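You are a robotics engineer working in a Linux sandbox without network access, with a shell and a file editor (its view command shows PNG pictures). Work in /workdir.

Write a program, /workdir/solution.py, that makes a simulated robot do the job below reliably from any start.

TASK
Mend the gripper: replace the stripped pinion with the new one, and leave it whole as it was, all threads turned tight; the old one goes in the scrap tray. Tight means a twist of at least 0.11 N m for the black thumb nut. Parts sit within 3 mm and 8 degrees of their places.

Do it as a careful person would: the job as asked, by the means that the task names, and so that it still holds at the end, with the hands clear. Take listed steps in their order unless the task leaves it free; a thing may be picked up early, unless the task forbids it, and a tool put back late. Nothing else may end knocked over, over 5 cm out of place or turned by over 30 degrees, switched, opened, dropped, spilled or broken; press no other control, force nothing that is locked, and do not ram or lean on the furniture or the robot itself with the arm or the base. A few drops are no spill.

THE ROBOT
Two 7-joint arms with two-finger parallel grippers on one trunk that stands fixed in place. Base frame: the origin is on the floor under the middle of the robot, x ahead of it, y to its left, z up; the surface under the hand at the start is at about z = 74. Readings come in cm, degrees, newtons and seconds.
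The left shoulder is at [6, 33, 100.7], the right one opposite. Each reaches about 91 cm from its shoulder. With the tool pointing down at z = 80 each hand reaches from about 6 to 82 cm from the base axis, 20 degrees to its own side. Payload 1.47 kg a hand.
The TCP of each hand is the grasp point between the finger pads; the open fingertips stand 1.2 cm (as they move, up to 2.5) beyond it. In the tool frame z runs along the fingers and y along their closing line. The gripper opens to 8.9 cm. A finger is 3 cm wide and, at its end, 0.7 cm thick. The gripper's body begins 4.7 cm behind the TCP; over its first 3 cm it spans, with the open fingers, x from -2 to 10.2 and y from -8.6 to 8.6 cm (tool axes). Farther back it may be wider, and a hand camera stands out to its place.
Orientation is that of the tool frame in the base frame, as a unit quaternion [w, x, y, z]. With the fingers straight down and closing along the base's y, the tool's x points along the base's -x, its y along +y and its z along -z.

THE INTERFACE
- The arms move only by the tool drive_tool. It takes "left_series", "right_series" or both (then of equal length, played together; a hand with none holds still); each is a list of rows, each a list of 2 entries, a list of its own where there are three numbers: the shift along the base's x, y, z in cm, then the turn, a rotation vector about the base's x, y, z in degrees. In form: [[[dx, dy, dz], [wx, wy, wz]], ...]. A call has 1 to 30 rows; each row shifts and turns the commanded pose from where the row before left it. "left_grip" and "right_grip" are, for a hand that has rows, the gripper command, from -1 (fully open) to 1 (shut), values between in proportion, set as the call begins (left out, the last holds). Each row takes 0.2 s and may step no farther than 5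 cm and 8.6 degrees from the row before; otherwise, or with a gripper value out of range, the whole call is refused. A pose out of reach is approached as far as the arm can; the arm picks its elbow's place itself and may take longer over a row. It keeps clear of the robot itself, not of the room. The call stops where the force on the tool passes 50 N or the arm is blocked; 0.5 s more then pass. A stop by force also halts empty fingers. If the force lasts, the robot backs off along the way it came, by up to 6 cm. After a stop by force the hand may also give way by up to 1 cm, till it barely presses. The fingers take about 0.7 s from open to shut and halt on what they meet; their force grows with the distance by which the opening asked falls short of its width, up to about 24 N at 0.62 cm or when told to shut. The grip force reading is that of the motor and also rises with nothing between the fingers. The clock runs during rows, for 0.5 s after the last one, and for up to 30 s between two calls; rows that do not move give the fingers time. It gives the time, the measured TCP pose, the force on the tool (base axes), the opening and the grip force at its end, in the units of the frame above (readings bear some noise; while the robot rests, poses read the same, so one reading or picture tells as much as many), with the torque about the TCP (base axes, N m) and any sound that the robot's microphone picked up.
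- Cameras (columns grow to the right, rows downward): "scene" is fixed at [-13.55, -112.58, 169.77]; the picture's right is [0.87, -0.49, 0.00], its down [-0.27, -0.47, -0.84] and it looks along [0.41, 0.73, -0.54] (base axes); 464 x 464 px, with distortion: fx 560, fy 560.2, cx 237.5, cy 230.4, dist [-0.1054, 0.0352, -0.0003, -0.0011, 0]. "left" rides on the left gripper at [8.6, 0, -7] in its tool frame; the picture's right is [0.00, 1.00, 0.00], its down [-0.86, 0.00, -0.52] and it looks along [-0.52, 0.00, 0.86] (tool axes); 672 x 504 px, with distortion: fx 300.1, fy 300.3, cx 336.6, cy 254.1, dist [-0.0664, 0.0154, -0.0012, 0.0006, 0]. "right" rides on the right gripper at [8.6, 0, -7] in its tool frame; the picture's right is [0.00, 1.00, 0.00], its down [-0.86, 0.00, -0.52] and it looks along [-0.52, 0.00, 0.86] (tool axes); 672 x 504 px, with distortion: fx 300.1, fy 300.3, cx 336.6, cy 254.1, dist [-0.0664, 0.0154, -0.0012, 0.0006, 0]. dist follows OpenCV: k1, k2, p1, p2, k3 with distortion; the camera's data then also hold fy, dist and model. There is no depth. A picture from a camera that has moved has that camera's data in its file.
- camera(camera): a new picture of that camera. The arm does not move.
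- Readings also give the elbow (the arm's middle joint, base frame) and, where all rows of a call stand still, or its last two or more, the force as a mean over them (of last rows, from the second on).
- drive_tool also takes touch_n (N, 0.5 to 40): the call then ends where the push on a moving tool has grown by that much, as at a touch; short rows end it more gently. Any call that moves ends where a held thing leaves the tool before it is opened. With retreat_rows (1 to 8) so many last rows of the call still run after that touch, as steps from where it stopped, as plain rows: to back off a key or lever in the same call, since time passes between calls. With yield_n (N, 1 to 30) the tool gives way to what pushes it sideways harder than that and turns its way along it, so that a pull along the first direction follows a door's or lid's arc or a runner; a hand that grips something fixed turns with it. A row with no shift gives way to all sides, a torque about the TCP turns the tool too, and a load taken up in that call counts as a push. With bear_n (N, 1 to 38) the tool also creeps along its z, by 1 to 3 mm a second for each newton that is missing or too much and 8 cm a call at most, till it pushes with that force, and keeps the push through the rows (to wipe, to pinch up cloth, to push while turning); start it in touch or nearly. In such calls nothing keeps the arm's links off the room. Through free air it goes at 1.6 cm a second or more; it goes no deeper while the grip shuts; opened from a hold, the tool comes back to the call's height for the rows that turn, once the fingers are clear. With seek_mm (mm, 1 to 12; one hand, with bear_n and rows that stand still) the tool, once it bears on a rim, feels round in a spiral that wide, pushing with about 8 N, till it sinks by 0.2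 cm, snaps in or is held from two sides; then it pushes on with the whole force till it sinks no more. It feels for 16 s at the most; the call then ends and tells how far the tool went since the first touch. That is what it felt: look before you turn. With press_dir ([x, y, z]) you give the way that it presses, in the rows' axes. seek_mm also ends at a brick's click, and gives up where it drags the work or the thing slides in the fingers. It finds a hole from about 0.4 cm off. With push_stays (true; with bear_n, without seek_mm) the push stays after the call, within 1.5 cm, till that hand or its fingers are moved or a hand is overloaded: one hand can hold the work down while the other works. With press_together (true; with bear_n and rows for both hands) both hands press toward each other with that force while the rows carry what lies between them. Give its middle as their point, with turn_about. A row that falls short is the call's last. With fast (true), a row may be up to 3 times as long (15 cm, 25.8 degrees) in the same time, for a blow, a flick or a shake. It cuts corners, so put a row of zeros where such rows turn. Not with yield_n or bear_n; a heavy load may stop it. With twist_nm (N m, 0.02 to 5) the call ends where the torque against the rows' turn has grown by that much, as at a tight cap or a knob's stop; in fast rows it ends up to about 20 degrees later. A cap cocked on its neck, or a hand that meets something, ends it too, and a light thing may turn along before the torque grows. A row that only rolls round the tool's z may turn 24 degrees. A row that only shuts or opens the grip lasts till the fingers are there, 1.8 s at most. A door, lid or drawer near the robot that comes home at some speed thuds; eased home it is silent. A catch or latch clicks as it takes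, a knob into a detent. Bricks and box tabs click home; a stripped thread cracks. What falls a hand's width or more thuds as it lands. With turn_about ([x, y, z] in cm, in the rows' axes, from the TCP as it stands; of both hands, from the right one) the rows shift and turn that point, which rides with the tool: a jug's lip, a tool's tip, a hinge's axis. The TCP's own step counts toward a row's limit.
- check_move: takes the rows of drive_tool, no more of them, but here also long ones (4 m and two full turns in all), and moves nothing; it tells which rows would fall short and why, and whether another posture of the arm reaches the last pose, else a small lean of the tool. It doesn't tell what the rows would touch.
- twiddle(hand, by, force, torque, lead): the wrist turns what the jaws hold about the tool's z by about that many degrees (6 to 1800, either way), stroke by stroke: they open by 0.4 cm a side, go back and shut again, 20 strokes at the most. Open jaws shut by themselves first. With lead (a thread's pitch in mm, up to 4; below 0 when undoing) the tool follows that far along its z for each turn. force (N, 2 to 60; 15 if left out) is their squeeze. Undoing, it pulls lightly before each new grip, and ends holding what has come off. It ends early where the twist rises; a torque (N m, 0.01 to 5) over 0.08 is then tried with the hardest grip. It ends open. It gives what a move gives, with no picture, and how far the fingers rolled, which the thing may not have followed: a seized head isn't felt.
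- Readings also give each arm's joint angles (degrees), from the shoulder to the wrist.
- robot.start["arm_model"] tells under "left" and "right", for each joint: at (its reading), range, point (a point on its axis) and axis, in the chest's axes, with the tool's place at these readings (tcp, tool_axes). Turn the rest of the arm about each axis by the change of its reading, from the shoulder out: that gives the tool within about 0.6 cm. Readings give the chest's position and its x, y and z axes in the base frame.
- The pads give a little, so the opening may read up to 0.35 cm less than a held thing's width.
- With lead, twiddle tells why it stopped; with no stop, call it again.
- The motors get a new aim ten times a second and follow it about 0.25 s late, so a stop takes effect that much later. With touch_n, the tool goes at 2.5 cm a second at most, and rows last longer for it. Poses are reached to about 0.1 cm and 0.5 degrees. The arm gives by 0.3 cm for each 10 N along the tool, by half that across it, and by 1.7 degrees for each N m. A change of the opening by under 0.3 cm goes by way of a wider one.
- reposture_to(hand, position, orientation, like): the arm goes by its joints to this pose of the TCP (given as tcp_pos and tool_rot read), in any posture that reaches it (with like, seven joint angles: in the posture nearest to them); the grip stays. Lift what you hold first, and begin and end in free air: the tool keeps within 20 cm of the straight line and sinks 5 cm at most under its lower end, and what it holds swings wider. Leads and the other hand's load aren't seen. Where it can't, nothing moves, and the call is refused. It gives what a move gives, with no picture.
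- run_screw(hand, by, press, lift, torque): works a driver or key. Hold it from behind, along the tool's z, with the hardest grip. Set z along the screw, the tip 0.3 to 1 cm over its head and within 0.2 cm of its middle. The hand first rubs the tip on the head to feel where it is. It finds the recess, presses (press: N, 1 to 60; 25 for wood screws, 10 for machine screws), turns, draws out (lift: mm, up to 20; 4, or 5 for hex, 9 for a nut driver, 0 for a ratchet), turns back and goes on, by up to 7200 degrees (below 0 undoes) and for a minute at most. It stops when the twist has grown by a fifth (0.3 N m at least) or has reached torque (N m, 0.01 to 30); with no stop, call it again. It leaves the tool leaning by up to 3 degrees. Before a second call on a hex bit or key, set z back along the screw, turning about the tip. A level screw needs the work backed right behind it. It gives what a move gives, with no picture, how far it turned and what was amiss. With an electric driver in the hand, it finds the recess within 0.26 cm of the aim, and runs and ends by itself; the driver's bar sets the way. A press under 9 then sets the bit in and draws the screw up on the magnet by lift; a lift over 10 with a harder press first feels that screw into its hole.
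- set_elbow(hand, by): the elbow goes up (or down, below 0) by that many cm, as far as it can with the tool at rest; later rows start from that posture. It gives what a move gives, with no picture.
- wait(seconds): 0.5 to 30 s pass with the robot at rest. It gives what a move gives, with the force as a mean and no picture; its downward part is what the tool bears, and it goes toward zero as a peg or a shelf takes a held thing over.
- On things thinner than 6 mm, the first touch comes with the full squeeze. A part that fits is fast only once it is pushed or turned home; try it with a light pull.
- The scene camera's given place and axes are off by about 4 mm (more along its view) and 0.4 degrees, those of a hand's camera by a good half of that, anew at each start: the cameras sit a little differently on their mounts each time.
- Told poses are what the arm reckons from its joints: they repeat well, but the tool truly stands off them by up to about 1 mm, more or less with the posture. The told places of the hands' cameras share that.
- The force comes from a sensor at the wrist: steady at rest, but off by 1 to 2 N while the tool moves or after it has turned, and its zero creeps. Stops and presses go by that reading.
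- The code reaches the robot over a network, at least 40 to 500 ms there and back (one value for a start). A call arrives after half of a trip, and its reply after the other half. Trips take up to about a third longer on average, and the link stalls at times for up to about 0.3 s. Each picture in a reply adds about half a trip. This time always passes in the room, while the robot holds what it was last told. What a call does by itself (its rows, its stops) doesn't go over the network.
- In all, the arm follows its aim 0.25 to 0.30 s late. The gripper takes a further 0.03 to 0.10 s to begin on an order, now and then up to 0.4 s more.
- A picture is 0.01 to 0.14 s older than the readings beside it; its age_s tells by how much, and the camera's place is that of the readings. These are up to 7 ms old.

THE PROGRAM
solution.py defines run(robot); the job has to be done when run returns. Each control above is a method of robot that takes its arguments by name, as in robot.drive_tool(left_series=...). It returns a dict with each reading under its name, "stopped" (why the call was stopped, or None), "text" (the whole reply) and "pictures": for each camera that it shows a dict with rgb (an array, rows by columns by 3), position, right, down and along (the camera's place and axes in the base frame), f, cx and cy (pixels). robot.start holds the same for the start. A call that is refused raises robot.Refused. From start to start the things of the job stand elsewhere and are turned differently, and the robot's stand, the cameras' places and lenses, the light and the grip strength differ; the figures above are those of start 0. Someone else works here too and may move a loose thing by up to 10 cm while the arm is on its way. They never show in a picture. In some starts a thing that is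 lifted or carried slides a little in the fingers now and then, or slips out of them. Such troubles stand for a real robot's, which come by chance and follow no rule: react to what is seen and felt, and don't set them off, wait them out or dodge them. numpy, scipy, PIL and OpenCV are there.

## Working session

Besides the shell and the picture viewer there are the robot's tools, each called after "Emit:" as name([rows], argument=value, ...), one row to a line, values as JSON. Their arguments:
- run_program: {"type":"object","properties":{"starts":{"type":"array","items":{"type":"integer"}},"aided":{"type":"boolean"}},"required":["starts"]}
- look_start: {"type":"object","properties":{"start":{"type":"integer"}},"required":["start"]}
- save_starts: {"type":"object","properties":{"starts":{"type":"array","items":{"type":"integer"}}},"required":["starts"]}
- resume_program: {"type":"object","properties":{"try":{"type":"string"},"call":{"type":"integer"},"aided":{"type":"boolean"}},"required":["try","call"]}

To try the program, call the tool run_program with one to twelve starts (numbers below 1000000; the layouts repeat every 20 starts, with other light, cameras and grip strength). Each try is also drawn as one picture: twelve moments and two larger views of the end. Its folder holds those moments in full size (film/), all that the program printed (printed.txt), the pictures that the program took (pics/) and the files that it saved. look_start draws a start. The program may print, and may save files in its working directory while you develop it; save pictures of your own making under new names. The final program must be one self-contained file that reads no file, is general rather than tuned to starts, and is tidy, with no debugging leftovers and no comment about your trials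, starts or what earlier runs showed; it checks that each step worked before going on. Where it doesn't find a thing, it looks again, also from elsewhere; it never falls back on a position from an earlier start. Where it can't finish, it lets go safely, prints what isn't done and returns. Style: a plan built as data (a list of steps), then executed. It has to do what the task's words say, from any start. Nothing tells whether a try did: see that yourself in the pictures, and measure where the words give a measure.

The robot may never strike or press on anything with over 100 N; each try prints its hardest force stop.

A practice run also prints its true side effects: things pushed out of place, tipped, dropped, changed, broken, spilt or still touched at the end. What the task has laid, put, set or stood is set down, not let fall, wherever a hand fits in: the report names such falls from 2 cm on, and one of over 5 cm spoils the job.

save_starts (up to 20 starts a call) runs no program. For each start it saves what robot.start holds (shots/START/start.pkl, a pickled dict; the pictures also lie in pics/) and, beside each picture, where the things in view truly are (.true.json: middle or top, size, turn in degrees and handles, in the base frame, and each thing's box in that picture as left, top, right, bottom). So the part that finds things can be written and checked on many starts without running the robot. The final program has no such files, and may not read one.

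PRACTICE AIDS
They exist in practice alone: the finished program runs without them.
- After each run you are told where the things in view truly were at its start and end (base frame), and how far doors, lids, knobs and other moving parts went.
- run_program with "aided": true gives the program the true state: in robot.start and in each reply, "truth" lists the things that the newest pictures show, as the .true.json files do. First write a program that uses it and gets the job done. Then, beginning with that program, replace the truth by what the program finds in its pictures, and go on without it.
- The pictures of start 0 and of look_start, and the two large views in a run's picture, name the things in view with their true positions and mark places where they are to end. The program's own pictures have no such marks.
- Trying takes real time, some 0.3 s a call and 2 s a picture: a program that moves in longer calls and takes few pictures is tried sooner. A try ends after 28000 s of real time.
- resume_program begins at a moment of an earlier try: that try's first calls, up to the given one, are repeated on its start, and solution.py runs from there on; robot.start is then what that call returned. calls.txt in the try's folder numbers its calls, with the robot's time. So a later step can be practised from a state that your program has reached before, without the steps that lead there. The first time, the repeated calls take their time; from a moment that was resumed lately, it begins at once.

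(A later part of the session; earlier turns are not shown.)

```bash
cd /workdir && sed -n 420,860p solution.py
```

```text
        lines = pixels[:, None] + steps[:, None] * normals[:, None]
        sideways = (normals[:, ::-1] * [1, -1])[:, None]
        g = np.mean([self.contrast(lines + k * sideways, normals[:, None]) for k in (-1, 0, 1)], axis=0)
        g = cv2.GaussianBlur(g, (5, 1), 0.8, borderType=cv2.BORDER_REPLICATE)
        before, here, after = g[:, :-2], g[:, 1:-1], g[:, 2:]
        merit = np.where((here > before) & (here >= after) & (here > 0.6), np.sqrt(here), 0)
        best = np.argmax(merit * np.exp(-(steps[1:-1] / reach) ** 2), axis=1)
        b, h, a, m = (v[np.arange(len(best)), best] for v in (before, here, after, merit))
        offset = steps[1:-1][best] + np.clip(0.25 * (a - b) / (2 * h - a - b + 1e-6), -0.25, 0.25)
        return offset, (m > 0) * h ** 2 / (h ** 2 + 2)

    def support(self, thing, scene=()):
        """The share of the thing's edges that the picture bears out."""
        _, pixels, normals = self.edges(thing, scene)
        if len(pixels) < 8:
            return 0.0
        offset, sure = self.match(pixels, normals, 1.5)
        return float(np.mean(np.minimum(2 * sure, 1) * np.exp(-(offset / 1.2) ** 4)))

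    def sweep(self, thing, poses, shifts, scene=()):
        """Each of the poses with the shift that suits it best, the likeliest first."""
        (trial, scene), scored = stand_in(thing, scene), []
        for T in poses:
            trial.put(T)
            points, _, normals = self.edges(trial, scene)
            if len(points) < 8:
                continue
            thin = slice(None, None, 1 + len(points) // 160)
            pixels = self.project(points[thin] + shifts[:, None])
            g = self.contrast(pixels, normals[thin]) * self.inside(pixels)
            scores = np.sum(g / (g + 2), axis=1) / (g.shape[1] + 5)
            scored.append((scores.max(), pose(shifts[scores.argmax()]) @ T))
        return [T for _, T in sorted(scored, key=lambda entry: -entry[0])]


def grid(reach, step, axes=((1, 0, 0), (0, 1, 0))):
    ticks = np.arange(-round(reach / step), round(reach / step) + 1) * step
    return np.stack(np.meshgrid(*[ticks] * len(axes)), axis=-1).reshape(-1, len(axes)) @ np.array(axes, float)


def refine(views, free, shown, scene=(), reaches=(3, 2, 1.5, 1.5)):
    """Adjust poses till the edges of the things `shown` lie on those in the pictures.

    `free` maps each thing (or camera mount) that may move to its leeway: three shifts and
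    three turns in its own frame."""
    column = {thing: 6 * i for i, thing in enumerate(free)}
    stiffness = 1 / np.maximum(np.concatenate(list(free.values())), 1e-4) ** 2
    moved = np.zeros(len(stiffness))
    for reach in reaches:
        rows, offsets, weights = [], [], []
        for view, thing in [(v, t) for v in views for t in shown]:
            points, pixels, normals = view.edges(thing, [*shown, *scene])
            if not len(points):
                continue
            pull = np.stack([np.sum((view.project(points + e) - pixels) * normals, axis=1) * 100
                             for e in 0.01 * np.eye(3)], axis=1)
            J = np.zeros((len(points), len(moved)))
            for mover, frame, sign in ((thing, thing, 1), (thing.parent, thing.parent, 1), (view.mount, view, -1)):
                if mover in column:
                    own = sign * pull @ frame.pose[:3, :3]
                    twist = np.radians(np.cross(carry(inverse(frame.pose), points), own))
                    J[:, column[mover]:column[mover] + 6] = np.c_[own, twist]
            offset, sure = view.match(pixels, normals, reach)
            rows.append(J)
            offsets.append(offset)
            weights.append(sure)
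        if not rows:
            return
        J, offset, sure = np.vstack(rows), np.concatenate(offsets), np.concatenate(weights)
        step = np.zeros(len(moved))
        for scale in reach * np.array([1, 0.6, 0.4, 0.3, 0.3]):
            w = sure / (1 + ((offset - J @ step) / scale) ** 2)
            step = np.linalg.solve((J.T * w) @ J + np.diag(stiffness), (J.T * w) @ offset - stiffness * moved)
        moved += step
        for thing, i in column.items():
            thing.local = thing.local @ nudge(step[i:i + 6])


def best_fit(views, thing, guesses, leeway, scene):
    """The pose, refined from one of the guesses, that the views bear out best, and how well."""
    (trial, scene), best = stand_in(thing, scene), (thing.pose, 0.0)
    for guess in guesses:
        trial.put(guess)
        refine(views, {trial: leeway}, [trial], scene, reaches=(4, 3, 2, 1.5, 1.5))
        support = np.mean([view.support(trial, scene) for view in views])
        if support > best[1]:
            best = (trial.pose, support)
    return best


def chart(views, weights, points, mat_points, scene=()):
    """For a table of points: the weights of the colours that the views show there, added up, and how many see it."""
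    votes, seen = np.zeros((2, *points.shape[:2]))
    for view in views:
        visible = view.sees(points.reshape(-1, 3), scene).reshape(seen.shape)
        marks = sum(weight * view.coloured(colour, mat_points) for colour, weight in weights.items())
        votes += visible * view.sample(marks, view.project(points))
        seen += visible
    return votes, seen


class Hull:
    """The space above the mat, round a point, in which the views show a part's colour and not the background."""

    STEP, SIZE = 0.25, np.array([96, 96, 52])

    def __init__(self, views, part, at, mat_points, scene):
        self.shape = part.shape
        self.origin = at - self.STEP * np.r_[self.SIZE[:2] / 2, 2]
        cube = self.origin + self.STEP * np.indices(self.SIZE).reshape(3, self.SIZE[0], -1).transpose(1, 2, 0)
        weights = {part.colour: 1, "grey": -3, "teal": -2, "red": -1}
        votes = chart(views, weights, cube, mat_points, scene)[0].reshape(self.SIZE)
        votes[..., 0] = -3
        self.merit = gaussian_filter(np.maximum(votes, -3), 0.4)

    def peaks(self):
        """The likeliest places of the part's middle."""
        mass = gaussian_filter(np.maximum(self.merit, 0) ** 2, 0.5 / self.STEP)
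        cells = np.argwhere((mass == maximum_filter(mass, int(2 * self.shape.radius / self.STEP))) & (mass > 2))
        return self.origin + self.STEP * cells[np.argsort(-mass[tuple(cells.T)])[:3]]

    def scores(self, turns, places):
        points = (self.shape.skin - self.shape.middle) @ turns.transpose(0, 2, 1) + places[:, None]
        cells = np.clip(np.rint((points - self.origin) / self.STEP).astype(int), 0, self.SIZE - 1)
        return self.merit[tuple(cells.T)].mean(axis=0)

    def poses(self, middle):
        """The poses near `middle`, turned any way, in which the part fills that space best."""
        rng = np.random.default_rng(0)
        turns = Rotation.from_quat(rng.normal(size=(1500, 4))).as_matrix()
        places = middle + rng.normal(0, 0.2 * self.shape.radius, (len(turns), 3))
        scores = self.scores(turns, places)
        for jitter, count in zip(np.geomspace(0.3, 0.03, 130), np.geomspace(len(turns), 6, 130)):
            best = np.argsort(-scores)[:round(count)]
            turns, places, scores = turns[best], places[best], scores[best]
            tried = (Rotation.from_rotvec(rng.normal(0, jitter, places.shape)).as_matrix() @ turns,
                     places + rng.normal(0, 0.5 * jitter * self.shape.radius, places.shape))
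            new = self.scores(*tried)
            better = new > scores
            turns[better], places[better], scores[better] = tried[0][better], tried[1][better], new[better]
        return [framed(turn, at - turn @ self.shape.middle) for turn, at in zip(turns, places)]


def patches(marked, bridge):
    """The patches of marked cells, joined over gaps up to `bridge`: middle, yaw, width, length, area."""
    size = 2 * int(bridge / CELL / 2) + 1
    joined = cv2.dilate(marked.astype(np.uint8), cv2.getStructuringElement(cv2.MORPH_ELLIPSE, (size, size)))
    count, labels = cv2.connectedComponents(joined)
    found = []
    for label in range(1, count):
        cells = CELLS[(labels == label) & marked][:, :2]
        middle, (a, b), angle = cv2.minAreaRect(cells.astype(np.float32))
        yaw = wrap(angle + 90 * (a > b), 180)
        found.append((np.array([*middle, 0.0]), yaw, min(a, b) + CELL, max(a, b) + CELL, len(cells) * CELL ** 2))
    return found


def outline_places(marked, shape):
    """The places round which the marked cells look most like the shape's edges seen from above, the best first."""
    reach = int(shape.radius / CELL) + 5
    likeness = np.zeros(marked.shape)
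    for yaw in range(0, 180, 5):
        x, y, _ = np.rint(carry(pose(yaw=yaw), shape.points) / CELL + reach).astype(int).T
        drawn = np.zeros((2 * reach + 1, 2 * reach + 1))
        drawn[y, x] = 1
        stencil = gaussian_filter(drawn, 1) - gaussian_filter(drawn, 3.5)
        likeness = np.maximum(likeness, cv2.filter2D(marked.astype(float), -1, stencil))
    peaks = likeness == maximum_filter(likeness, reach)
    return CELLS[peaks][np.argsort(-likeness[peaks])]


def tooth_phase(view, pinion, scene):
    """The angle of a tooth from the pinion's x axis."""
    a = np.radians(np.arange(0, 360, 1.5))
    spokes = np.c_[np.cos(a), np.sin(a), 0 * a]
    rings = carry(pinion.pose, np.array([1.35, 1.45, 1.55, 2.1])[:, None, None] * spokes + 0.35 * UP)
    rgb = view.sample(view.rgb, view.project(rings))
    warmth = (rgb[..., 0] - rgb[..., 2]) / (rgb.sum(axis=2) + 30)
    glare = np.maximum(rgb.sum(axis=2) / np.median(rgb[-1].sum(axis=1)) - 1.1, 0)
    seen = view.sees(rings[2], [other for other in scene if other is not pinion])
    signal = (warmth + 0.2 * glare)[:3].mean(axis=0)
    period = round(len(a) / TEETH)
    signal -= np.convolve(np.tile(signal, 3), np.ones(period) / period, "same")[len(a):-len(a)]
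    return np.degrees(np.angle(np.sum(seen * signal * np.exp(1j * TEETH * a)))) / TEETH


# ---------------------------------------------------------------- the arms

DOWN = pose(pitch=180)  # the tool's pose at yaw 0: fingers down, camera toward the robot
OUTWARD, ACROSS = 270, 180  # times the side: yaws with the camera on the arm's own side, or on the far side
REACH = 71.0
WRIST_LIMIT = 163  # degrees of the last joint, short of its stop
HOME_POSTURE = [0, -30, -15, 130, -10, 80, 50]  # elbow over the shoulder, which leaves the wrist the most travel


class Trouble(Exception):
    """A step did not go as planned."""


def tool_pose(coordinates):
    return pose(coordinates[:3], *coordinates[3:]) @ DOWN


def rows_along(way):
    poses = [tool_pose(coordinates) for coordinates in way]
    return [[(B - A)[:3, 3].tolist(), turn_between(A, B).tolist()] for A, B in zip(poses, poses[1:])]


class Arm:
    """An arm. `aim` follows its commanded pose as x, y, z, yaw (unwrapped along the wrist's range), pitch, roll."""

    def __init__(self, robot, side):
        self.robot, self.side = robot, side
        self.name = "left" if side > 0 else "right"
        self.shoulder = np.add(robot.start["chest position"], robot.start["arm_model"][self.name]["point"][0])
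        self.tool = Thing(self.name + " hand", None)
        self.mount = Thing(self.name + " camera", None, np.eye(4))
        self.calibrated = self.cramped = False
        self.load, self.load_width, self.load_measured = None, 0.0, False
        self.read(robot.start)
        self.aim = self.measured.copy()
        self.camera = inverse(self.tool.pose) @ View(robot.start["pictures"][self.name]).told

    def read(self, reply):
        w, x, y, z = reply[self.name + "_tool_rot"]
        self.tool.local = framed(Rotation.from_quat([x, y, z, w]).as_matrix(), reply[self.name + "_tcp_pos"])
        self.wrist = reply[self.name + "_joint angles"][6]
        self.measured = self.coordinates(self.tool.pose, self.wrist)
        self.gap = float(np.clip(reply[self.name + "_finger_gap"], 0, FULL_GAP))
        self.stop = reply.get("stopped") or ""
        self.heard = " ".join(line for line in reply["text"].splitlines() if line.startswith("heard"))

    def middle_yaw(self, at):
        """The yaw at which the wrist is in the middle of its range."""
        return np.degrees(np.arctan2(at[1] - self.shoulder[1], at[0] - self.shoulder[0])) + 180 * self.side

    def coordinates(self, T, wrist=0.0):
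        yaw, pitch, roll = Rotation.from_matrix((T @ DOWN)[:3, :3]).as_euler("ZYX", degrees=True)
        near = self.middle_yaw(T[:3, 3]) + self.side * wrist
        return np.r_[T[:3, 3], near + wrap(yaw - near), pitch, roll]

    def reaches(self, T):
        """Whether a pose is well within reach, without the forearm sinking toward the bench."""
        out = (T[:3, 3] - self.shoulder)[:2]
        turn = self.coordinates(T)[3] - self.middle_yaw(T[:3, 3])
        return length(out) < REACH and abs(turn) < WRIST_LIMIT - 13 and T[:2, 2] @ out < 0.5 * length(out)

    def can_pass(self, *goals):
        """Ask the robot whether the arm could go through these poses."""
        rows = rows_along(self.way(goals, pace=20, turn=25))
        try:
            return "every row is in reach" in self.robot.check_move(**{self.name + "_series": rows})["text"]
        except self.robot.Refused:
            return False

    def call(self, control, **arguments):
        try:
            self.read(control(**arguments))
        except self.robot.Refused as refusal:
            raise Trouble(f"a move was refused: {refusal}") from refusal

    def reposture(self):
        """Bring the elbow back to its usual place, from which it strays as the tool goes about."""
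        T = tool_pose(self.aim)
        x, y, z, w = Rotation.from_matrix(T[:3, :3]).as_quat().tolist()
        with suppress(Trouble):
            self.call(self.robot.reposture_to, hand=self.name, position=T[:3, 3].tolist(), orientation=[w, x, y, z],
                      like=HOME_POSTURE)
            self.aim = self.measured.copy() if self.stop else self.coordinates(T, self.wrist)

    def drive(self, rows, gap=None, **options):
        """Play the rows. Gives False if they ended at the touch or twist asked for."""
        options[self.name + "_series"] = np.reshape(rows, (-1, 2, 3)).astype(float).tolist()
        if gap is not None:
            options[self.name + "_grip"] = float(np.clip(1 - 2 * gap / FULL_GAP, -1, 1))
        self.call(self.robot.drive_tool, **options)
        if self.load and ("left the tool" in self.stop or self.gap < self.load_width - 0.7):
            part, self.load = self.load, None
            part.put(part.pose)
            part.lost = True
            self.aim = self.measured.copy()
            with suppress(Trouble):
                self.grip(self.load_width + 1.2)
            raise Trouble(f"the {part.name} has slipped from the hand")
        if self.stop and ("asked" not in self.stop or "other arm" in self.stop):
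            self.aim = self.measured.copy()
            raise Trouble(self.stop)
        return not self.stop

    def way(self, goals, pace, turn=8.3):
        """Coordinates in even steps from the aim through the goals, with a rest at each goal."""
        way = [self.aim]
        for goal in goals:
            step = self.coordinates(goal) - way[-1]
            count = int(max(length(step[:3]) / pace, np.abs(step[3:]).sum() / turn)) + 1
            way += [way[-1] + step * min(k + 1, count) / count for k in range(count + 1)]
        return np.array(way)

    def move(self, *goals, pace=3.0, touch=None):
        """Go through the poses at `pace` cm a row. Gives False if a push of `touch` N ended it."""
        way = self.way(goals, pace)
        for first in range(0, len(way) - 1, 30):
            leg = way[first:first + 31]
            if not self.drive(rows_along(leg), **({"touch_n": touch} if touch else {})):
                line = np.vstack([np.linspace(a, b, 20) for a, b in zip(leg, leg[1:])])
                self.aim = line[np.argmin(length(line[:, :3] - self.measured[:3]))]
                return False
            self.aim = leg[-1]
        miss = self.measured - self.aim
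        if length(miss[:3]) > 1 or length(turn_between(tool_pose(self.aim), self.tool.pose)) > 5:
            self.aim, self.cramped = self.measured.copy(), True
            raise Trouble(f"the {self.name} arm fell short of its goal")
        if not touch:
            self.aim = self.aim + 0.4 * miss
        return True

    def shift(self, by, **options):
        return self.move(pose(by) @ tool_pose(self.aim), **options)

    def grip(self, gap):
        self.drive(np.zeros(6), gap)

    def roll(self, angle, gap=None, to=None, pace=23.5, **options):
        """Set the gap, step to the point `to`, then roll about the fingers (counter-clockwise from above)."""
        start = tool_pose(self.aim)
        count = int(abs(angle) / pace) + 1
        step = ZERO if to is None else to - self.aim[:3]
        rows = [np.zeros(6)] * (gap is not None) + [np.r_[step, ZERO]] * (to is not None)
        rows += [np.r_[ZERO, -start[:3, 2] * angle / count]] * count
        if not self.drive(rows, gap, **options):
            self.aim = self.measured.copy()
            return False
        self.aim = self.coordinates(pose(step) @ start @ pose(yaw=-angle), self.wrist)
        if abs(self.aim[3] - self.measured[3]) > 3:
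            self.aim = self.measured.copy()
        return True

    def wiggle(self, radius, swing, press=3.0):
        """Go once round a small circle, swinging the yaw to and fro, while pressing lightly."""
        a = np.linspace(0, 2 * np.pi, 9)
        ring = np.c_[radius * np.cos(a), radius * np.sin(a), np.zeros((9, 3)), swing * np.sin(2 * a)]
        self.drive(np.diff(np.vstack([np.zeros(6), ring, np.zeros(6)]), axis=0), bear_n=press)
        self.aim[2] = self.measured[2] - 0.02 * press


# ---------------------------------------------------------------- the things on the bench

ON_MAT = [0.4, 0.4, 0.04, 0.25, 0.25, 4]  # leeway of something that stands on the mat
SEEN = 0.5  # the share of its edges that must show for a thing to count as seen

# Per kind of part:
#   colour, middle: its colour, and the height above the mat at which that is looked for
#   period: the turn after which it looks the same (0: it is round)
#   play: its leeway when mounted;  rests: the pitches and rolls at which it can come to rest
#   width, opening, grip, yaws: the width gripped, the gap before, the fingertips' height on it, the hand's yaws
#   pinches: point, closing line (None: any across its axis) and width of the grips on it when it has fallen
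#   entry, home, swing: heights over its seat where it meets the body and where it is in; yaw that eases it in
ALL_ROUND = range(0, 360, 15)
KINDS = {
    "body": dict(shape=body_shape, colour="teal", middle=4.5, period=180),
    "tray": dict(shape=tray_shape, colour="red", middle=1.8, period=180),
    "rack": dict(shape=rack_shape, colour="black", play=[0.04, 0.3, 0.01, 0.2, 1.5, 0.7]),
    "finger": dict(shape=finger_shape, colour="orange", middle=1.0, period=360, play=[0.1, 0.3, 0.15, 1, 2, 1],
                   rests=[(0, 0), (0, 90), (0, -90), (0, -100), (-90, 0), (110, 0)],
                   width=1.79, opening=4.0, grip=2.15, yaws=[OUTWARD], entry=1.1, home=0.8, swing=1,
                   pinches=[((0, 0.05, 3.0), 0, 1.79), ((0, -0.2, 3.9), 0, 1.79),
                            ((0, -0.25, 4.2), 90, 1.25), ((1.7, 0, 0.68), 90, 1.8)]),
    "nut": dict(shape=nut_shape, colour="black", middle=0.6, period=0, play=[0.02, 0.02, 0.3, 0.5, 0.5, 0],
                rests=[(0, 0), (90, 0)],
                width=1.5, opening=3.0, grip=0.2, yaws=ALL_ROUND, entry=0.7, home=THREAD_LENGTH + 0.1, swing=0,
                pinches=[((0, 0, 0.6), None, 1.5)]),
    "cover": dict(shape=cover_shape, colour="outline", middle=0.3, period=180, play=[0.02, 0.02, 0.15, 0.3, 0.3, 0.2],
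                  width=4.0, opening=5.4, grip=0.55, yaws=[ACROSS], entry=1.5, home=0.4, swing=0.6,
                  pinches=[((0, 0, 1.2), 90, 4.0)]),
    "pinion": dict(shape=pinion_shape, colour="brass", middle=0.8, period=0, play=[0.03, 0.03, 0.15, 0.3, 0.3, 0],
                   rests=[(0, 0), (115, 0), (180, 0)],
                   width=1.5, opening=3.0, grip=1.25, yaws=ALL_ROUND, entry=1.2, home=0.35, swing=6,
                   pinches=[((0, 0, 1.9), None, 1.5), ((0, 0, 0.35), None, 3.1)]),
}


class Part(Thing):
    """A thing of one of the KINDS. `seat` is its place on the body; `lost` says that it must be looked for."""

    rests, side = [(0, 0)], 0

    def __init__(self, name, kind, seat=None, parent=None, **changes):
        self.__dict__.update(KINDS[kind], **changes)
        super().__init__(name, self.shape(), np.eye(4) if seat is None else seat.copy(), parent)
        self.kind, self.seat, self.lost = kind, seat, parent is None
        self.tumbles = len(self.rests) > 1

    @property
    def offset(self):
        """How far a mounted part is from its seat, in the seat's axes."""
        return (inverse(self.seat) @ self.local)[:3, 3]

    @property
    def upturn(self):
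        return pose(2 * self.shape.middle, pitch=180)

    def likeliest(self, T):
        """Of the poses that look just like this one, the one that agrees with how the part was expected to lie."""
        if self.kind == "nut" and T[:3, 2] @ [*self.pose[:2, 2], 1] < 0:
            return T @ self.upturn
        if self.period == 180 and T[:3, 0] @ self.pose[:3, 0] < 0:
            return T @ pose(yaw=180)
        return T

    def turned(self, middle, tilts, yaw_step):
        """The part's poses about a middle, for each pitch and roll at all the yaws that look different."""
        return [pose(middle, yaw, pitch, roll) @ pose(-self.shape.middle) for pitch, roll in tilts
                for period in [self.period or (360 if pitch % 180 else 1)]
                for yaw in np.arange(-period / 2, period / 2, yaw_step)]


def end(side):
    return pose(yaw=90 - 90 * side)


class Bench:
    """What is known about the things on the bench, and the looks that keep it up to date."""

    def __init__(self, robot):
        self.robot = robot
        self.arms = {side: Arm(robot, side) for side in (1, -1)}
        self.body = body = Part("gripper body", "body")
        self.tray = Part("scrap tray", "tray")
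        self.cover = Part("cover", "cover", pose(UP * DECK), body)
        self.old_pinion = Part("stripped pinion", "pinion", pose(UP * FLOOR), body, colour="beige")
        self.new_pinion = Part("new pinion", "pinion", pose(UP * FLOOR))
        self.racks, self.nuts, self.fingers = (
            {side: Part(f"{arm.name} {kind}", kind, end(side) @ pose(at), body, side=side)
             for side, arm in self.arms.items()}
            for kind, at in (("rack", [*POST, FLOOR]), ("nut", [*STUD, COVER_TOP]), ("finger", [0, POST[1], 5.48])))
        self.parts = [body, self.tray, self.cover, self.old_pinion, self.new_pinion,
                      *self.racks.values(), *self.nuts.values(), *self.fingers.values()]
        self.leaflet = Thing("leaflet", leaflet_shape(), pose([100, 0, 0]))
        self.mat_z = 74.8  # a first guess, replaced by touching the mat
        between = (self.arms[1].tool.at + self.arms[-1].tool.at) / 2
        self.mat_points = grid(12, 1.5) + [between[0] + 5, between[1], self.mat_z]
```

```bash
cd /workdir && sed -n 860,1330p solution.py
```

```text
        self.mat_points = grid(12, 1.5) + [between[0] + 5, between[1], self.mat_z]
        self.bare = np.zeros(CELLS.shape[:2], bool)
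        self.near_mat = np.ones(CELLS.shape[:2], bool)

    @property
    def scene(self):
        """The things whose places are known, except those in a hand."""
        return [part for part in self.parts if not part.lost and
                (part.parent is None or (part.parent is self.body and not self.body.lost))]

    def mounted(self, part):
        return part.parent is self.body

    def view(self, arm, picture):
        view = View(picture, arm.mount)
        arm.tool.local = view.told @ inverse(arm.camera)
        view.blockers = [Thing("hand", hand_shape(other.gap, other is not arm), other.tool.pose)
                         for other in self.arms.values()]
        return view

    def look(self, arm):
        view = self.view(arm, self.robot.camera(camera=arm.name)["pictures"][arm.name])
        if arm.load:
            self.sight_load(view, arm)
            view.blockers.append(Thing("load", arm.load.shape, arm.load.pose))
        return view

    def sight_load(self, view, arm):
        """See whether the held part has slid down or swivelled between the pads."""
        part = arm.load
        pivot = arm.tool.pose @ pose(carry(part.local, UP * (part.grip + 0.5)))
        poses = [pivot @ pose(pitch=angle) @ inverse(pivot) @ part.pose for angle in range(-20, 21, 4)]
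        soft, slides = view.blurred(1.5), grid(1.5, 0.05, [UP])
        guesses = soft.sweep(part, [part.pose], slides) + soft.sweep(part, poses, slides)[:2]
        T, support = best_fit([view], part, guesses, [0.03, 0.03, 0.1, 1, 1, 0.5], ())
        moved = length(carry(T, part.shape.points) - part.points).max()
        if moved > 0.2 and support > max(view.support(part) + 0.2, SEEN):
            part.put(T, arm.tool)

    def sight(self, view, part):
        """Measure anew a part that is about where it was. Gives whether it is there."""
        if self.mounted(part):
            loose = np.array(part.play[:3]) > 0.12
            start = self.body.pose @ part.seat
            way = start[:3, np.argmax(part.play[:3])]
            tilts = (-3, 0, 3) if part.kind == "finger" else (0,)
            poses = [start @ pose(part.offset * loose, pitch=tilt) for tilt in tilts]
            shifts, leeway = grid(0.8, 0.04, [way]), part.play
        else:
            start = level(part.pose)
            if abs(start[2, 3] - self.mat_z) < 0.25:
                start[2, 3] = self.mat_z
            poses = [start @ pose(yaw=yaw) for yaw in (range(-6, 7, 2) if part.period else [0])]
            shifts, leeway = grid(1.0, 0.1), ON_MAT
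        guesses = view.blurred(1.2).sweep(part, poses, shifts, self.scene)
        T, support = best_fit([view], part, [*guesses[:2], poses[len(poses) // 2]], leeway, self.scene)
        if support > SEEN:
            part.put(T, part.parent)
        return support > SEEN

    def confirm(self, view, *parts):
        for part in parts:
            if not self.sight(view, part):
                self.lose(part, "is not where it was")

    def lose(self, part, why):
        """Give up the step, and have the part looked for anew."""
        part.lost = part.kind != "rack"
        raise Trouble(f"the {part.name} {why}")

    def identify(self, views, part, near=None):
        """Look for a lost part: standing anywhere on the mat, and in any pose round the point `near`."""
        scene = self.scene + [other for other in self.parts if other.parent is part]
        rests = part.rests if near is not None else part.rests[:1]
        fits = [self.weigh(views, part, T, [0.3, 0.3, 0.05, 0.5, 0.5, 5], scene)
                for T in self.resting_guesses(views, part, rests, scene)]
        merit, T = max(fits, key=lambda fit: fit[0], default=(0, None))
        if near is not None and part.seat is not None and merit < 0.75:
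            for guess in self.fallen_guesses(views, part, near, scene):
                fit = self.weigh(views, part, guess, [0.3, 0.3, 0.3, 8, 8, 8], scene)
                merit, T = (fit[0] - 0.04, fit[1]) if fit[0] - 0.04 > merit else (merit, T)
        if merit > SEEN + 0.05:
            T = part.likeliest(T)
            part.put(T, self.body if self.in_seat(part, T) else None)
            part.lost = False
        return not part.lost

    def in_seat(self, part, T):
        if part.seat is None:
            return False
        off = inverse(self.body.pose @ part.seat) @ T
        limits = [0.2 + 3 * part.play[0], 0.2 + 3 * part.play[1], part.home, 8, 10]
        return bool(np.all(np.abs([*off[:3, 3], tilt_of(off), wrap(yaw_of(off), part.period or 1)]) < limits))

    def weigh(self, views, part, guess, leeway, scene):
        """How well a guess, once refined, agrees with the views' edges and colours, and the refined pose."""
        trial, scene = stand_in(part, scene)
        trial.put(guess)
        views = [view for view in views if view.sees(trial.points, scene).mean() > 0.4]
        if not views:
            return 0.0, guess
        refine(views, {trial: leeway}, [trial], scene, reaches=(5, 4, 3, 3, 2, 1.5))
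        middle = carry(trial.pose, part.shape.middle)
        if any(length(carry(other.pose, other.shape.middle) - middle) < 0.9
               for other in self.scene if other.kind == part.kind):
            return 0.0, guess
        support = np.mean([best_fit([view], trial, [trial.pose], [0.03] * 3 + [0] * 3, scene)[1] for view in views])
        if part.tumbles:
            (own, seen), (grey, _) = (chart(views, {colour: 1}, trial.points[None], self.mat_points, [trial, *scene])
                                      for colour in (part.colour, "grey"))
            support -= (max(0.45 * seen.sum() - own.sum(), 0) + 3.5 * grey.sum()) / (seen.sum() + 1)
        return support, trial.pose

    def resting_guesses(self, views, part, rests, scene):
        """Poses of rest on the mat that suit the largest patches of the part's colour."""
        level_cells = CELLS + UP * (self.mat_z + part.middle)
        votes, seen = chart(views, {part.colour: 1}, level_cells, self.mat_points, self.scene)
        marked = (votes > 0.45 * seen) & (votes > min(len(views), 2) - 0.7) & self.near_mat
        radius = part.shape.radius
        step = 0.1 + 0.03 * radius
        middles = (outline_places(marked, part.shape) if part.colour == "outline" else
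                   [patch[0] for patch in sorted(patches(marked, radius / 2), key=lambda patch: -patch[4])])
        for middle in middles[:3]:
            middle[2] = self.mat_z + part.middle
            poses = [raised(T, self.mat_z - part.shape.lowest(T))
                     for T in part.turned(middle, rests, np.degrees(3 * step / radius))]
            near = [view for view in views if view.sees(middle[None], self.scene)[0]]
            for view in sorted(near, key=lambda view: length(view.pose[:3, 3] - middle))[:2]:
                yield from view.blurred(8 * step).sweep(part, poses, grid(0.6 * radius + 0.2, step), scene)[:3]

    def fallen_guesses(self, views, part, near, scene):
        """Poses over the part's seat, and those into which it may have fallen round the point."""
        for rise, tilt, way in product((0, 0.5, 1.0), (0, 7), range(0, 360, 90)):
            if (tilt and rise) or not way:
                yield self.body.pose @ part.seat @ pose(UP * rise, way, tilt) @ pose(yaw=-way)
        if part is self.cover:
            for view in views:
                yield from self.propped_guesses(view.blurred(1.5), part, scene)
            return
        hull = Hull(views, part, np.r_[near[:2], self.mat_z], self.mat_points, scene)
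        for peak in hull.peaks():
            poses = hull.poses(peak)
            if part.period:
                yield from poses
                continue
            poses = part.turned(carry(poses[0], part.shape.middle), [(tilt, 0) for tilt in range(0, 181, 18)], 18)
            for view in views:
                yield from view.blurred(1.2).sweep(part, poses, grid(0.7, 0.12), scene)[:2]

    def propped_guesses(self, view, plate, scene):
        """Poses in which a plate lies askew on top of the body, or leans on it with one edge on the mat."""
        on_top = [self.body.pose @ plate.seat @ pose(UP * rise, yaw) for rise in (1, 1.5) for yaw in range(-45, 46, 3)]
        x, y, _ = carry(inverse(self.body.pose), view.pose[:3, 3])
        flanks = [self.body.pose @ pose(yaw=np.degrees(np.arctan2(y, x)) + turn) for turn in range(-70, 71, 5)]
        leaning = []
        for flank, (spin, span) in product(flanks, zip((0, 90), np.ptp(plate.shape.corners, axis=0))):
            wall = carry(inverse(flank), self.body.points)[:, 0].max()
            poses = [flank @ pose([wall + min(DECK / np.tan(a), span * np.cos(a)), 0, 0], pitch=np.degrees(a)) @
                     pose([-span / 2, 0, 0], spin) for a in np.arange(FLOOR / span, 1.2, 0.55 / span)]
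            shifts = (grid(6, 0.2, [flank[:3, 1]])[:, None] + grid(0.6, 0.2, [flank[:3, 0]])).reshape(-1, 3)
            leaning += view.sweep(plate, poses, shifts, scene)[:1]
        return (view.sweep(plate, on_top, grid(3, 0.12), scene)[:2] +
                view.sweep(plate, leaning, grid(0.3, 0.1), scene)[:3])

    def map_mat(self, views):
        """Find the mat's outline and where it is bare."""
        votes, seen = chart(views, {"mat": 1}, CELLS + UP * self.mat_z, grid(12, 1.5) + self.body.at, self.scene)
        plain = votes > 0.45 * seen
        middle, yaw, width, long, _ = max(patches(plain, 0), key=lambda patch: patch[4])
        mat = pose(middle + UP * self.mat_z, yaw)
        beyond = (np.abs(carry(inverse(mat), CELLS)[..., :2]) - [width / 2, long / 2]).max(axis=2)
        self.bare, self.near_mat = plain & (beyond < 0), beyond < 3
        self.mat_points = CELLS[::5, ::5][self.bare[::5, ::5]] + UP * self.mat_z
        self.leaflet.put(pose([CELLS[beyond < 0][:, 0].max() + 2.5, middle[1], self.mat_z]))


# ---------------------------------------------------------------- handling parts

LOOK_HEIGHT = 5.5  # a part is measured from this far above its grasp
CLEAR_HEIGHT = 19  # at this height over the mat the hand and its load pass above everything
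LEANS = (-45, 56)  # the pitches, toward its camera and away from it, at which the hand can still reach the mat


def righting_pitch(local):
    """The hand's pitch that brings a part, held at this pose, nearest to upright."""
    x, y, z = local[:3, 2]
    return float(np.clip(np.degrees(np.arctan2(x, -z)), *LEANS)) if abs(y) < 0.6 else 0.0


class Hands(Bench):
    """Moving about the bench, and taking, laying down and inserting parts."""

    steadier = None  # the arm that holds the body still

    def room(self, arm, poses, gap, without=None):
        """The least distance of the hand and its load, at these poses, from the things on the bench."""
        things = [thing for thing in [*self.scene, self.leaflet] if thing is not without]
        if self.steadier not in (None, arm):
            things.append(Thing("hand", hand_shape(self.steadier.gap), self.steadier.tool.pose))
        points = np.vstack([thing.points for thing in things])
        shapes = [(hand_shape(gap), np.eye(4))] + ([(arm.load.shape, arm.load.local)] if arm.load else [])
        return min(shape.distances(carry(inverse(T @ local), points)).min() for T in poses for shape, local in shapes)

    def route(self, arm, goal):
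        """Poses that lead up, across and down to the goal, no higher than the things in between call for."""
        start, finish = arm.aim.copy(), arm.coordinates(goal)
        ceiling = self.mat_z + CLEAR_HEIGHT
        for height in [*np.arange(max(start[2], finish[2]), ceiling), ceiling]:
            start[2] = finish[2] = height
            way = [tool_pose(c) for c in np.linspace(start, finish, 25)]
            if not self.body.lost and self.room(arm, way, arm.gap) > 0.7:
                break
        return [T for T, z in ((way[0], arm.aim[2]), (way[-1], goal[2, 3])) if height > z + 0.3] + [goal]

    def travel(self, arm, goal):
        arm.move(*self.route(arm, goal), pace=2.5 if arm.load else 3.5)

    def ease(self, arm):
        """Bring a cramped arm into a freer posture, by the first of several short moves that it can make."""
        start, gap = arm.aim, arm.gap
        unwind = np.clip(arm.middle_yaw(start) - start[3], -45, 45)
        rises = (8, 3) if start[2] < self.mat_z + CLEAR_HEIGHT else (0,)
        for rise, aside, turn, righting in product(rises, sorted(grid(6, 6), key=length), (unwind, 0), (1, 0)):
            finish = start + [*(aside + UP * rise), turn, *(-righting * start[4:])]
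            way = [tool_pose(c) for c in np.linspace(start, finish, 8)]
            if self.room(arm, way, gap) >= min(self.room(arm, way[:1], gap), 0.5) and arm.can_pass(way[-1]):
                arm.move(way[-1], pace=0.5, touch=7)
                break
        if arm.aim[2] > self.mat_z + 12 and self.room(arm, [arm.tool.pose], gap) > 4:
            arm.reposture()
        arm.cramped = False

    def withdraw(self, arm):
        """Take an arm out of the other one's way, and into its usual posture."""
        if self.steadier is arm:
            arm.grip(FULL_GAP)
            self.steadier = None
            arm.shift(-8 * arm.tool.pose[:3, 2], pace=2)
        if arm.cramped:
            self.ease(arm)
        rest = [36, arm.side * max(40, arm.side * self.body.at[1] + 34), self.mat_z + 25]
        if length(arm.aim[:3] - rest) > 2:
            self.travel(arm, pose(rest, arm.side * 240) @ DOWN)
            arm.reposture()

    def stand_clear(self):
        for arm in sorted(self.arms.values(), key=lambda arm: arm is self.steadier):
            self.withdraw(arm)

    def alone(self, side):
        """The arm of that side, with the bench to itself."""
        if self.steadier:
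            self.withdraw(self.steadier)
        self.withdraw(self.arms[-side])
        return self.arms[side]

    def nearer(self, at):
        return min(self.arms, key=lambda side: length(at - self.arms[side].shoulder))

    def steadied(self, side):
        """The arm of that side, with the other hand holding the body by its far end."""
        helper = self.arms[-side]
        if self.steadier is not helper:
            self.alone(-side)
            self.travel(helper, level(self.body.pose) @ end(-side) @ pose([0, 8, 16], OUTWARD) @ DOWN)
            helper.grip(FULL_GAP)
            self.confirm(self.look(helper), self.body)
            tips = level(self.body.pose) @ end(-side) @ pose([0, 2.7, 4.1], OUTWARD, -33) @ DOWN
            self.steadier = helper
            if not (helper.move(tips @ pose(UP * -7.5), touch=7) and
                    helper.move(tips @ pose(UP * -tip_length(7.2)), pace=0.5, touch=5)):
                raise Trouble("the steadying hand met something")
            helper.grip(0)
            if abs(helper.gap - 7) > 0.4:
                raise Trouble("the steadying hand missed the body")
            helper.shift(UP * -0.2, touch=15)
        return self.arms[side]

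    def grasp(self, arm, part, yaw=OUTWARD):
        """The tool pose for gripping the part from above: near the yaw given, but with room for the hand."""

        def merit(T):
            room = 0 if self.mounted(part) else min(self.room(arm, [T], part.opening, part), 1.2)
            return 0.8 * arm.reaches(T) + room - abs(arm.coordinates(T)[3] - arm.side * yaw) / 300

        height = part.grip + tip_length(part.width)
        return max((level(part.pose) @ pose(UP * height, turn) @ DOWN for turn in part.yaws), key=merit)

    def approach(self, arm, part):
        """Open the hand above the part and measure it there. Gives the grasp."""
        for _ in range(3):
            before = part.at
            self.travel(arm, raised(self.grasp(arm, part), LOOK_HEIGHT))
            if abs(arm.gap - part.opening) > 0.2:
                arm.grip(part.opening)
            view = self.look(arm)
            self.confirm(view, *[self.body] * self.mounted(part), part)
            if length(part.at - before) < 0.7:
                break
        if part is self.new_pinion:
            part.put(part.pose @ pose(yaw=tooth_phase(view, part, self.scene)), part.parent)
        return self.grasp(arm, part, arm.side * arm.aim[3])

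    def reach_down(self, arm, part, grasp):
        if arm.move(grasp @ pose(UP * -min(part.shape.corners[:, 2].max() + 1, LOOK_HEIGHT)), pace=1.5, touch=7):
            arm.move(grasp, pace=0.4, touch=4)
        if length(arm.tool.at - grasp[:3, 3]) > 0.4:
            self.lose(part, "cannot be reached: the hand met something")

    def check_grip(self, arm, part):
        if abs(arm.gap - part.width) > 0.3:
            self.lose(part, "is not between the fingers as it should be")

    def hold(self, arm, part):
        """Make the gripped part the hand's load, and measure how it sits between the pads."""
        part.put(level(part.pose), arm.tool)
        part.local[1, 3] = 0
        T, _ = best_fit([self.look(arm)], part, [part.pose], [0.1, 0.1, 0.02, 0.3, 0.3, 1.5], self.scene)
        part.put(T, arm.tool)
        arm.load, arm.load_width, arm.load_measured = part, arm.gap, True

    def take(self, arm, part):
        self.reach_down(arm, part, self.approach(arm, part))
        arm.grip(0)
        self.check_grip(arm, part)
        self.hold(arm, part)

    def pick_up(self, arm, part):
        self.take(arm, part)
        if not arm.shift(UP * 1.9, pace=0.25, touch=5):
            raise Trouble(f"the {part.name} sticks")

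    def release(self, arm, parent=None):
        """Open the hand and leave the load where it is."""
        part, arm.load = arm.load, None
        part.put(part.pose, parent)
        arm.grip(max(part.opening, arm.gap + 1.2))

    def rise_and_confirm(self, arm, part):
        arm.shift(UP * LOOK_HEIGHT, pace=1.5)
        self.confirm(self.look(arm), *[self.body] * self.mounted(part), part)

    def standing(self, arm):
        """The tool pose, at yaw 0, that puts the load down on the origin as upright as the hand can lean."""
        part = arm.load
        tool = pose(pitch=righting_pitch(part.local)) @ DOWN
        lowest = min(part.shape.lowest(tool @ part.local), hand_shape(arm.gap).lowest(tool) - 0.05)
        return pose(-np.r_[(tool @ part.local)[:2, 3], lowest]) @ tool

    def set_down(self, arm, place):
        """Lower the load, which hangs above the place, till it stands, and let go."""
        part, goal = arm.load, place @ self.standing(arm)
        arm.move(raised(goal, arm.aim[2] - goal[2, 3]))
        if arm.move(raised(goal, 0.7), pace=0.5, touch=4):
            arm.move(raised(goal, -0.8), pace=0.1, touch=2)
        if arm.tool.at[2] - goal[2, 3] > 1 and arm.load_measured:
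            self.bare[length((CELLS - place[:3, 3])[..., :2]) < part.shape.radius] = False
            raise Trouble(f"something is in the way under the {part.name}")
        held = goal @ part.local
        self.release(arm)
        part.put(raised(held, place[2, 3] - part.shape.lowest(held)))
        if arm.load_measured:
            self.rise_and_confirm(arm, part)
        else:
            arm.shift(UP * LOOK_HEIGHT, pace=1)
            part.lost = True
            self.find_lost()

    def parking_place(self, arm):
        """A bare spot on the mat where the load is in nobody's way, with the hand's yaw there."""
        part, standing = arm.load, self.standing(arm)
        side = part.side or arm.side
        free = cv2.distanceTransform(self.bare.astype(np.uint8), cv2.DIST_L2, 3) * CELL
        spots = CELLS[::3, ::3][free[::3, ::3] > 2] + UP * self.mat_z
        spots = spots[np.argsort(length(spots - self.body.at - [-11, side * 8, 0]))]
        others = cKDTree(np.vstack([thing.points[:, :2] for thing in [*self.scene, self.leaflet]]))
        blemishes = cKDTree(CELLS[~self.bare & self.near_mat][:, :2])
        askew = yaw_of(standing @ part.local) + part.yaws[0] if part.period else 0
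        handy = [side * OUTWARD - askew, side * ACROSS - askew]
        for spacing, yaws in ((5, handy), (3.5, handy), (2, handy), (1.5, range(0, 360, 45))):
            for spot, yaw in product(spots, yaws):
                x, y, _ = spot - self.body.at
                if side * y < spacing + 1.5 or abs(x) < (9.5 if part.kind == "finger" else 5) * (spacing > 1.5):
                    continue
                goal = pose(spot, yaw) @ standing
                outline = carry(goal @ part.local, part.shape.samples[::4, :3])[:, :2]
                if (others.query(outline)[0].min() > spacing and blemishes.query(outline)[0].min() > spacing / 3
                        and arm.reaches(goal) and self.room(arm, [goal, raised(goal, 4)], part.opening) > 1
                        and arm.can_pass(*self.route(arm, raised(goal, 3.5)), goal)):
                    return pose(spot, yaw)
        raise Trouble(f"there is no free spot for the {part.name}")

    def park(self, arm):
        place = self.parking_place(arm)
        self.travel(arm, raised(place, 3.5) @ self.standing(arm))
        self.look(arm)
        self.set_down(arm, place)

    def height_over_seat(self, part):
        return (inverse(self.body.pose @ part.seat) @ part.pose)[2, 3]

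    def insert(self, arm, target):
        """Lower the load into its seat, wiggling it wherever it halts. `target(view)` gives its pose on the body."""
        part = arm.load

        def above(seat, height):
            return raised(self.body.pose @ seat, height) @ inverse(part.local)

        seat = target(None)
        self.travel(arm, above(seat, part.entry + 2.5))
        for spare in (0.7, 0.35):
            view = self.look(arm)
            self.confirm(view, self.body)
            seat = target(view) if spare > 0.5 else seat
            arm.move(above(seat, self.height_over_seat(part)), above(seat, part.entry + spare), pace=1)
        arm.move(above(seat, -0.3), pace=0.1, touch=2.5)
        radius = 0.06
        for _ in range(10):
            height = self.height_over_seat(part)
            if height < part.home:
                return
            if radius > 0.3:
                break
            arm.wiggle(radius, part.swing * min(radius / 0.08, 2))
            radius = 0.06 if self.height_over_seat(part) < height - 0.2 else radius + 0.045
        raise Trouble(f"the {part.name} does not go in")

    def look_round(self, arm, at, height):
        """Four pictures from above a point, a quarter turn apart."""
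        out = np.minimum(at[:2], [self.leaflet.at[0] - 8, np.inf]) - arm.shoulder[:2]
        at = np.r_[arm.shoulder[:2] + out * min(1, (REACH - 2) / length(out)), self.mat_z + height]
        way = 1 if arm.aim[3] < arm.middle_yaw(at) else -1
        self.travel(arm, pose(at, arm.middle_yaw(at) - 135 * way) @ DOWN)
        if arm.gap < FULL_GAP - 0.2:
            arm.grip(FULL_GAP)
        views = [self.look(arm)]
        for _ in range(3):
            arm.roll(90 * way)
            time.sleep(0.3)  # a picture is a little older than its readings, so the hand must have come to rest
            views.append(self.look(arm))
        return views

    def search(self, part, at):
        part.lost = True
        return self.identify(self.look_round(self.alone(self.nearer(at)), at, 16), part, at)

    def find_lost(self):
        """Look for each lost part: from above its last place, then from all over the mat."""
        middle = self.mat_points.mean(axis=0)
        for part in [part for part in self.parts if part.lost]:
            last = [part.at] if part.at[2] > self.mat_z - 5 else []
            for at in last + [middle + [x, y, 0] for x, y in ((0, 0), (-9, 9), (-9, -9), (0, 22), (0, -22), (10, 0))]:
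                if self.search(part, at) and (length((part.at - at)[:2]) < 8 or self.search(part, part.at)):
                    break
            else:
                raise Trouble(f"the {part.name} cannot be found")


# ---------------------------------------------------------------- setting things right after a mishap


class Rescuer(Hands):
    """Fetching back parts that have fallen or been moved, however they lie."""

    rng = np.random.default_rng(0)

    def astray(self, part):
        """Whether a loose part is other than upright on the mat, where its arm can grip it from above."""
        if part.parent or part.seat is None:
            return False
        arm = self.arms[part.side or self.nearer(part.at)]
```

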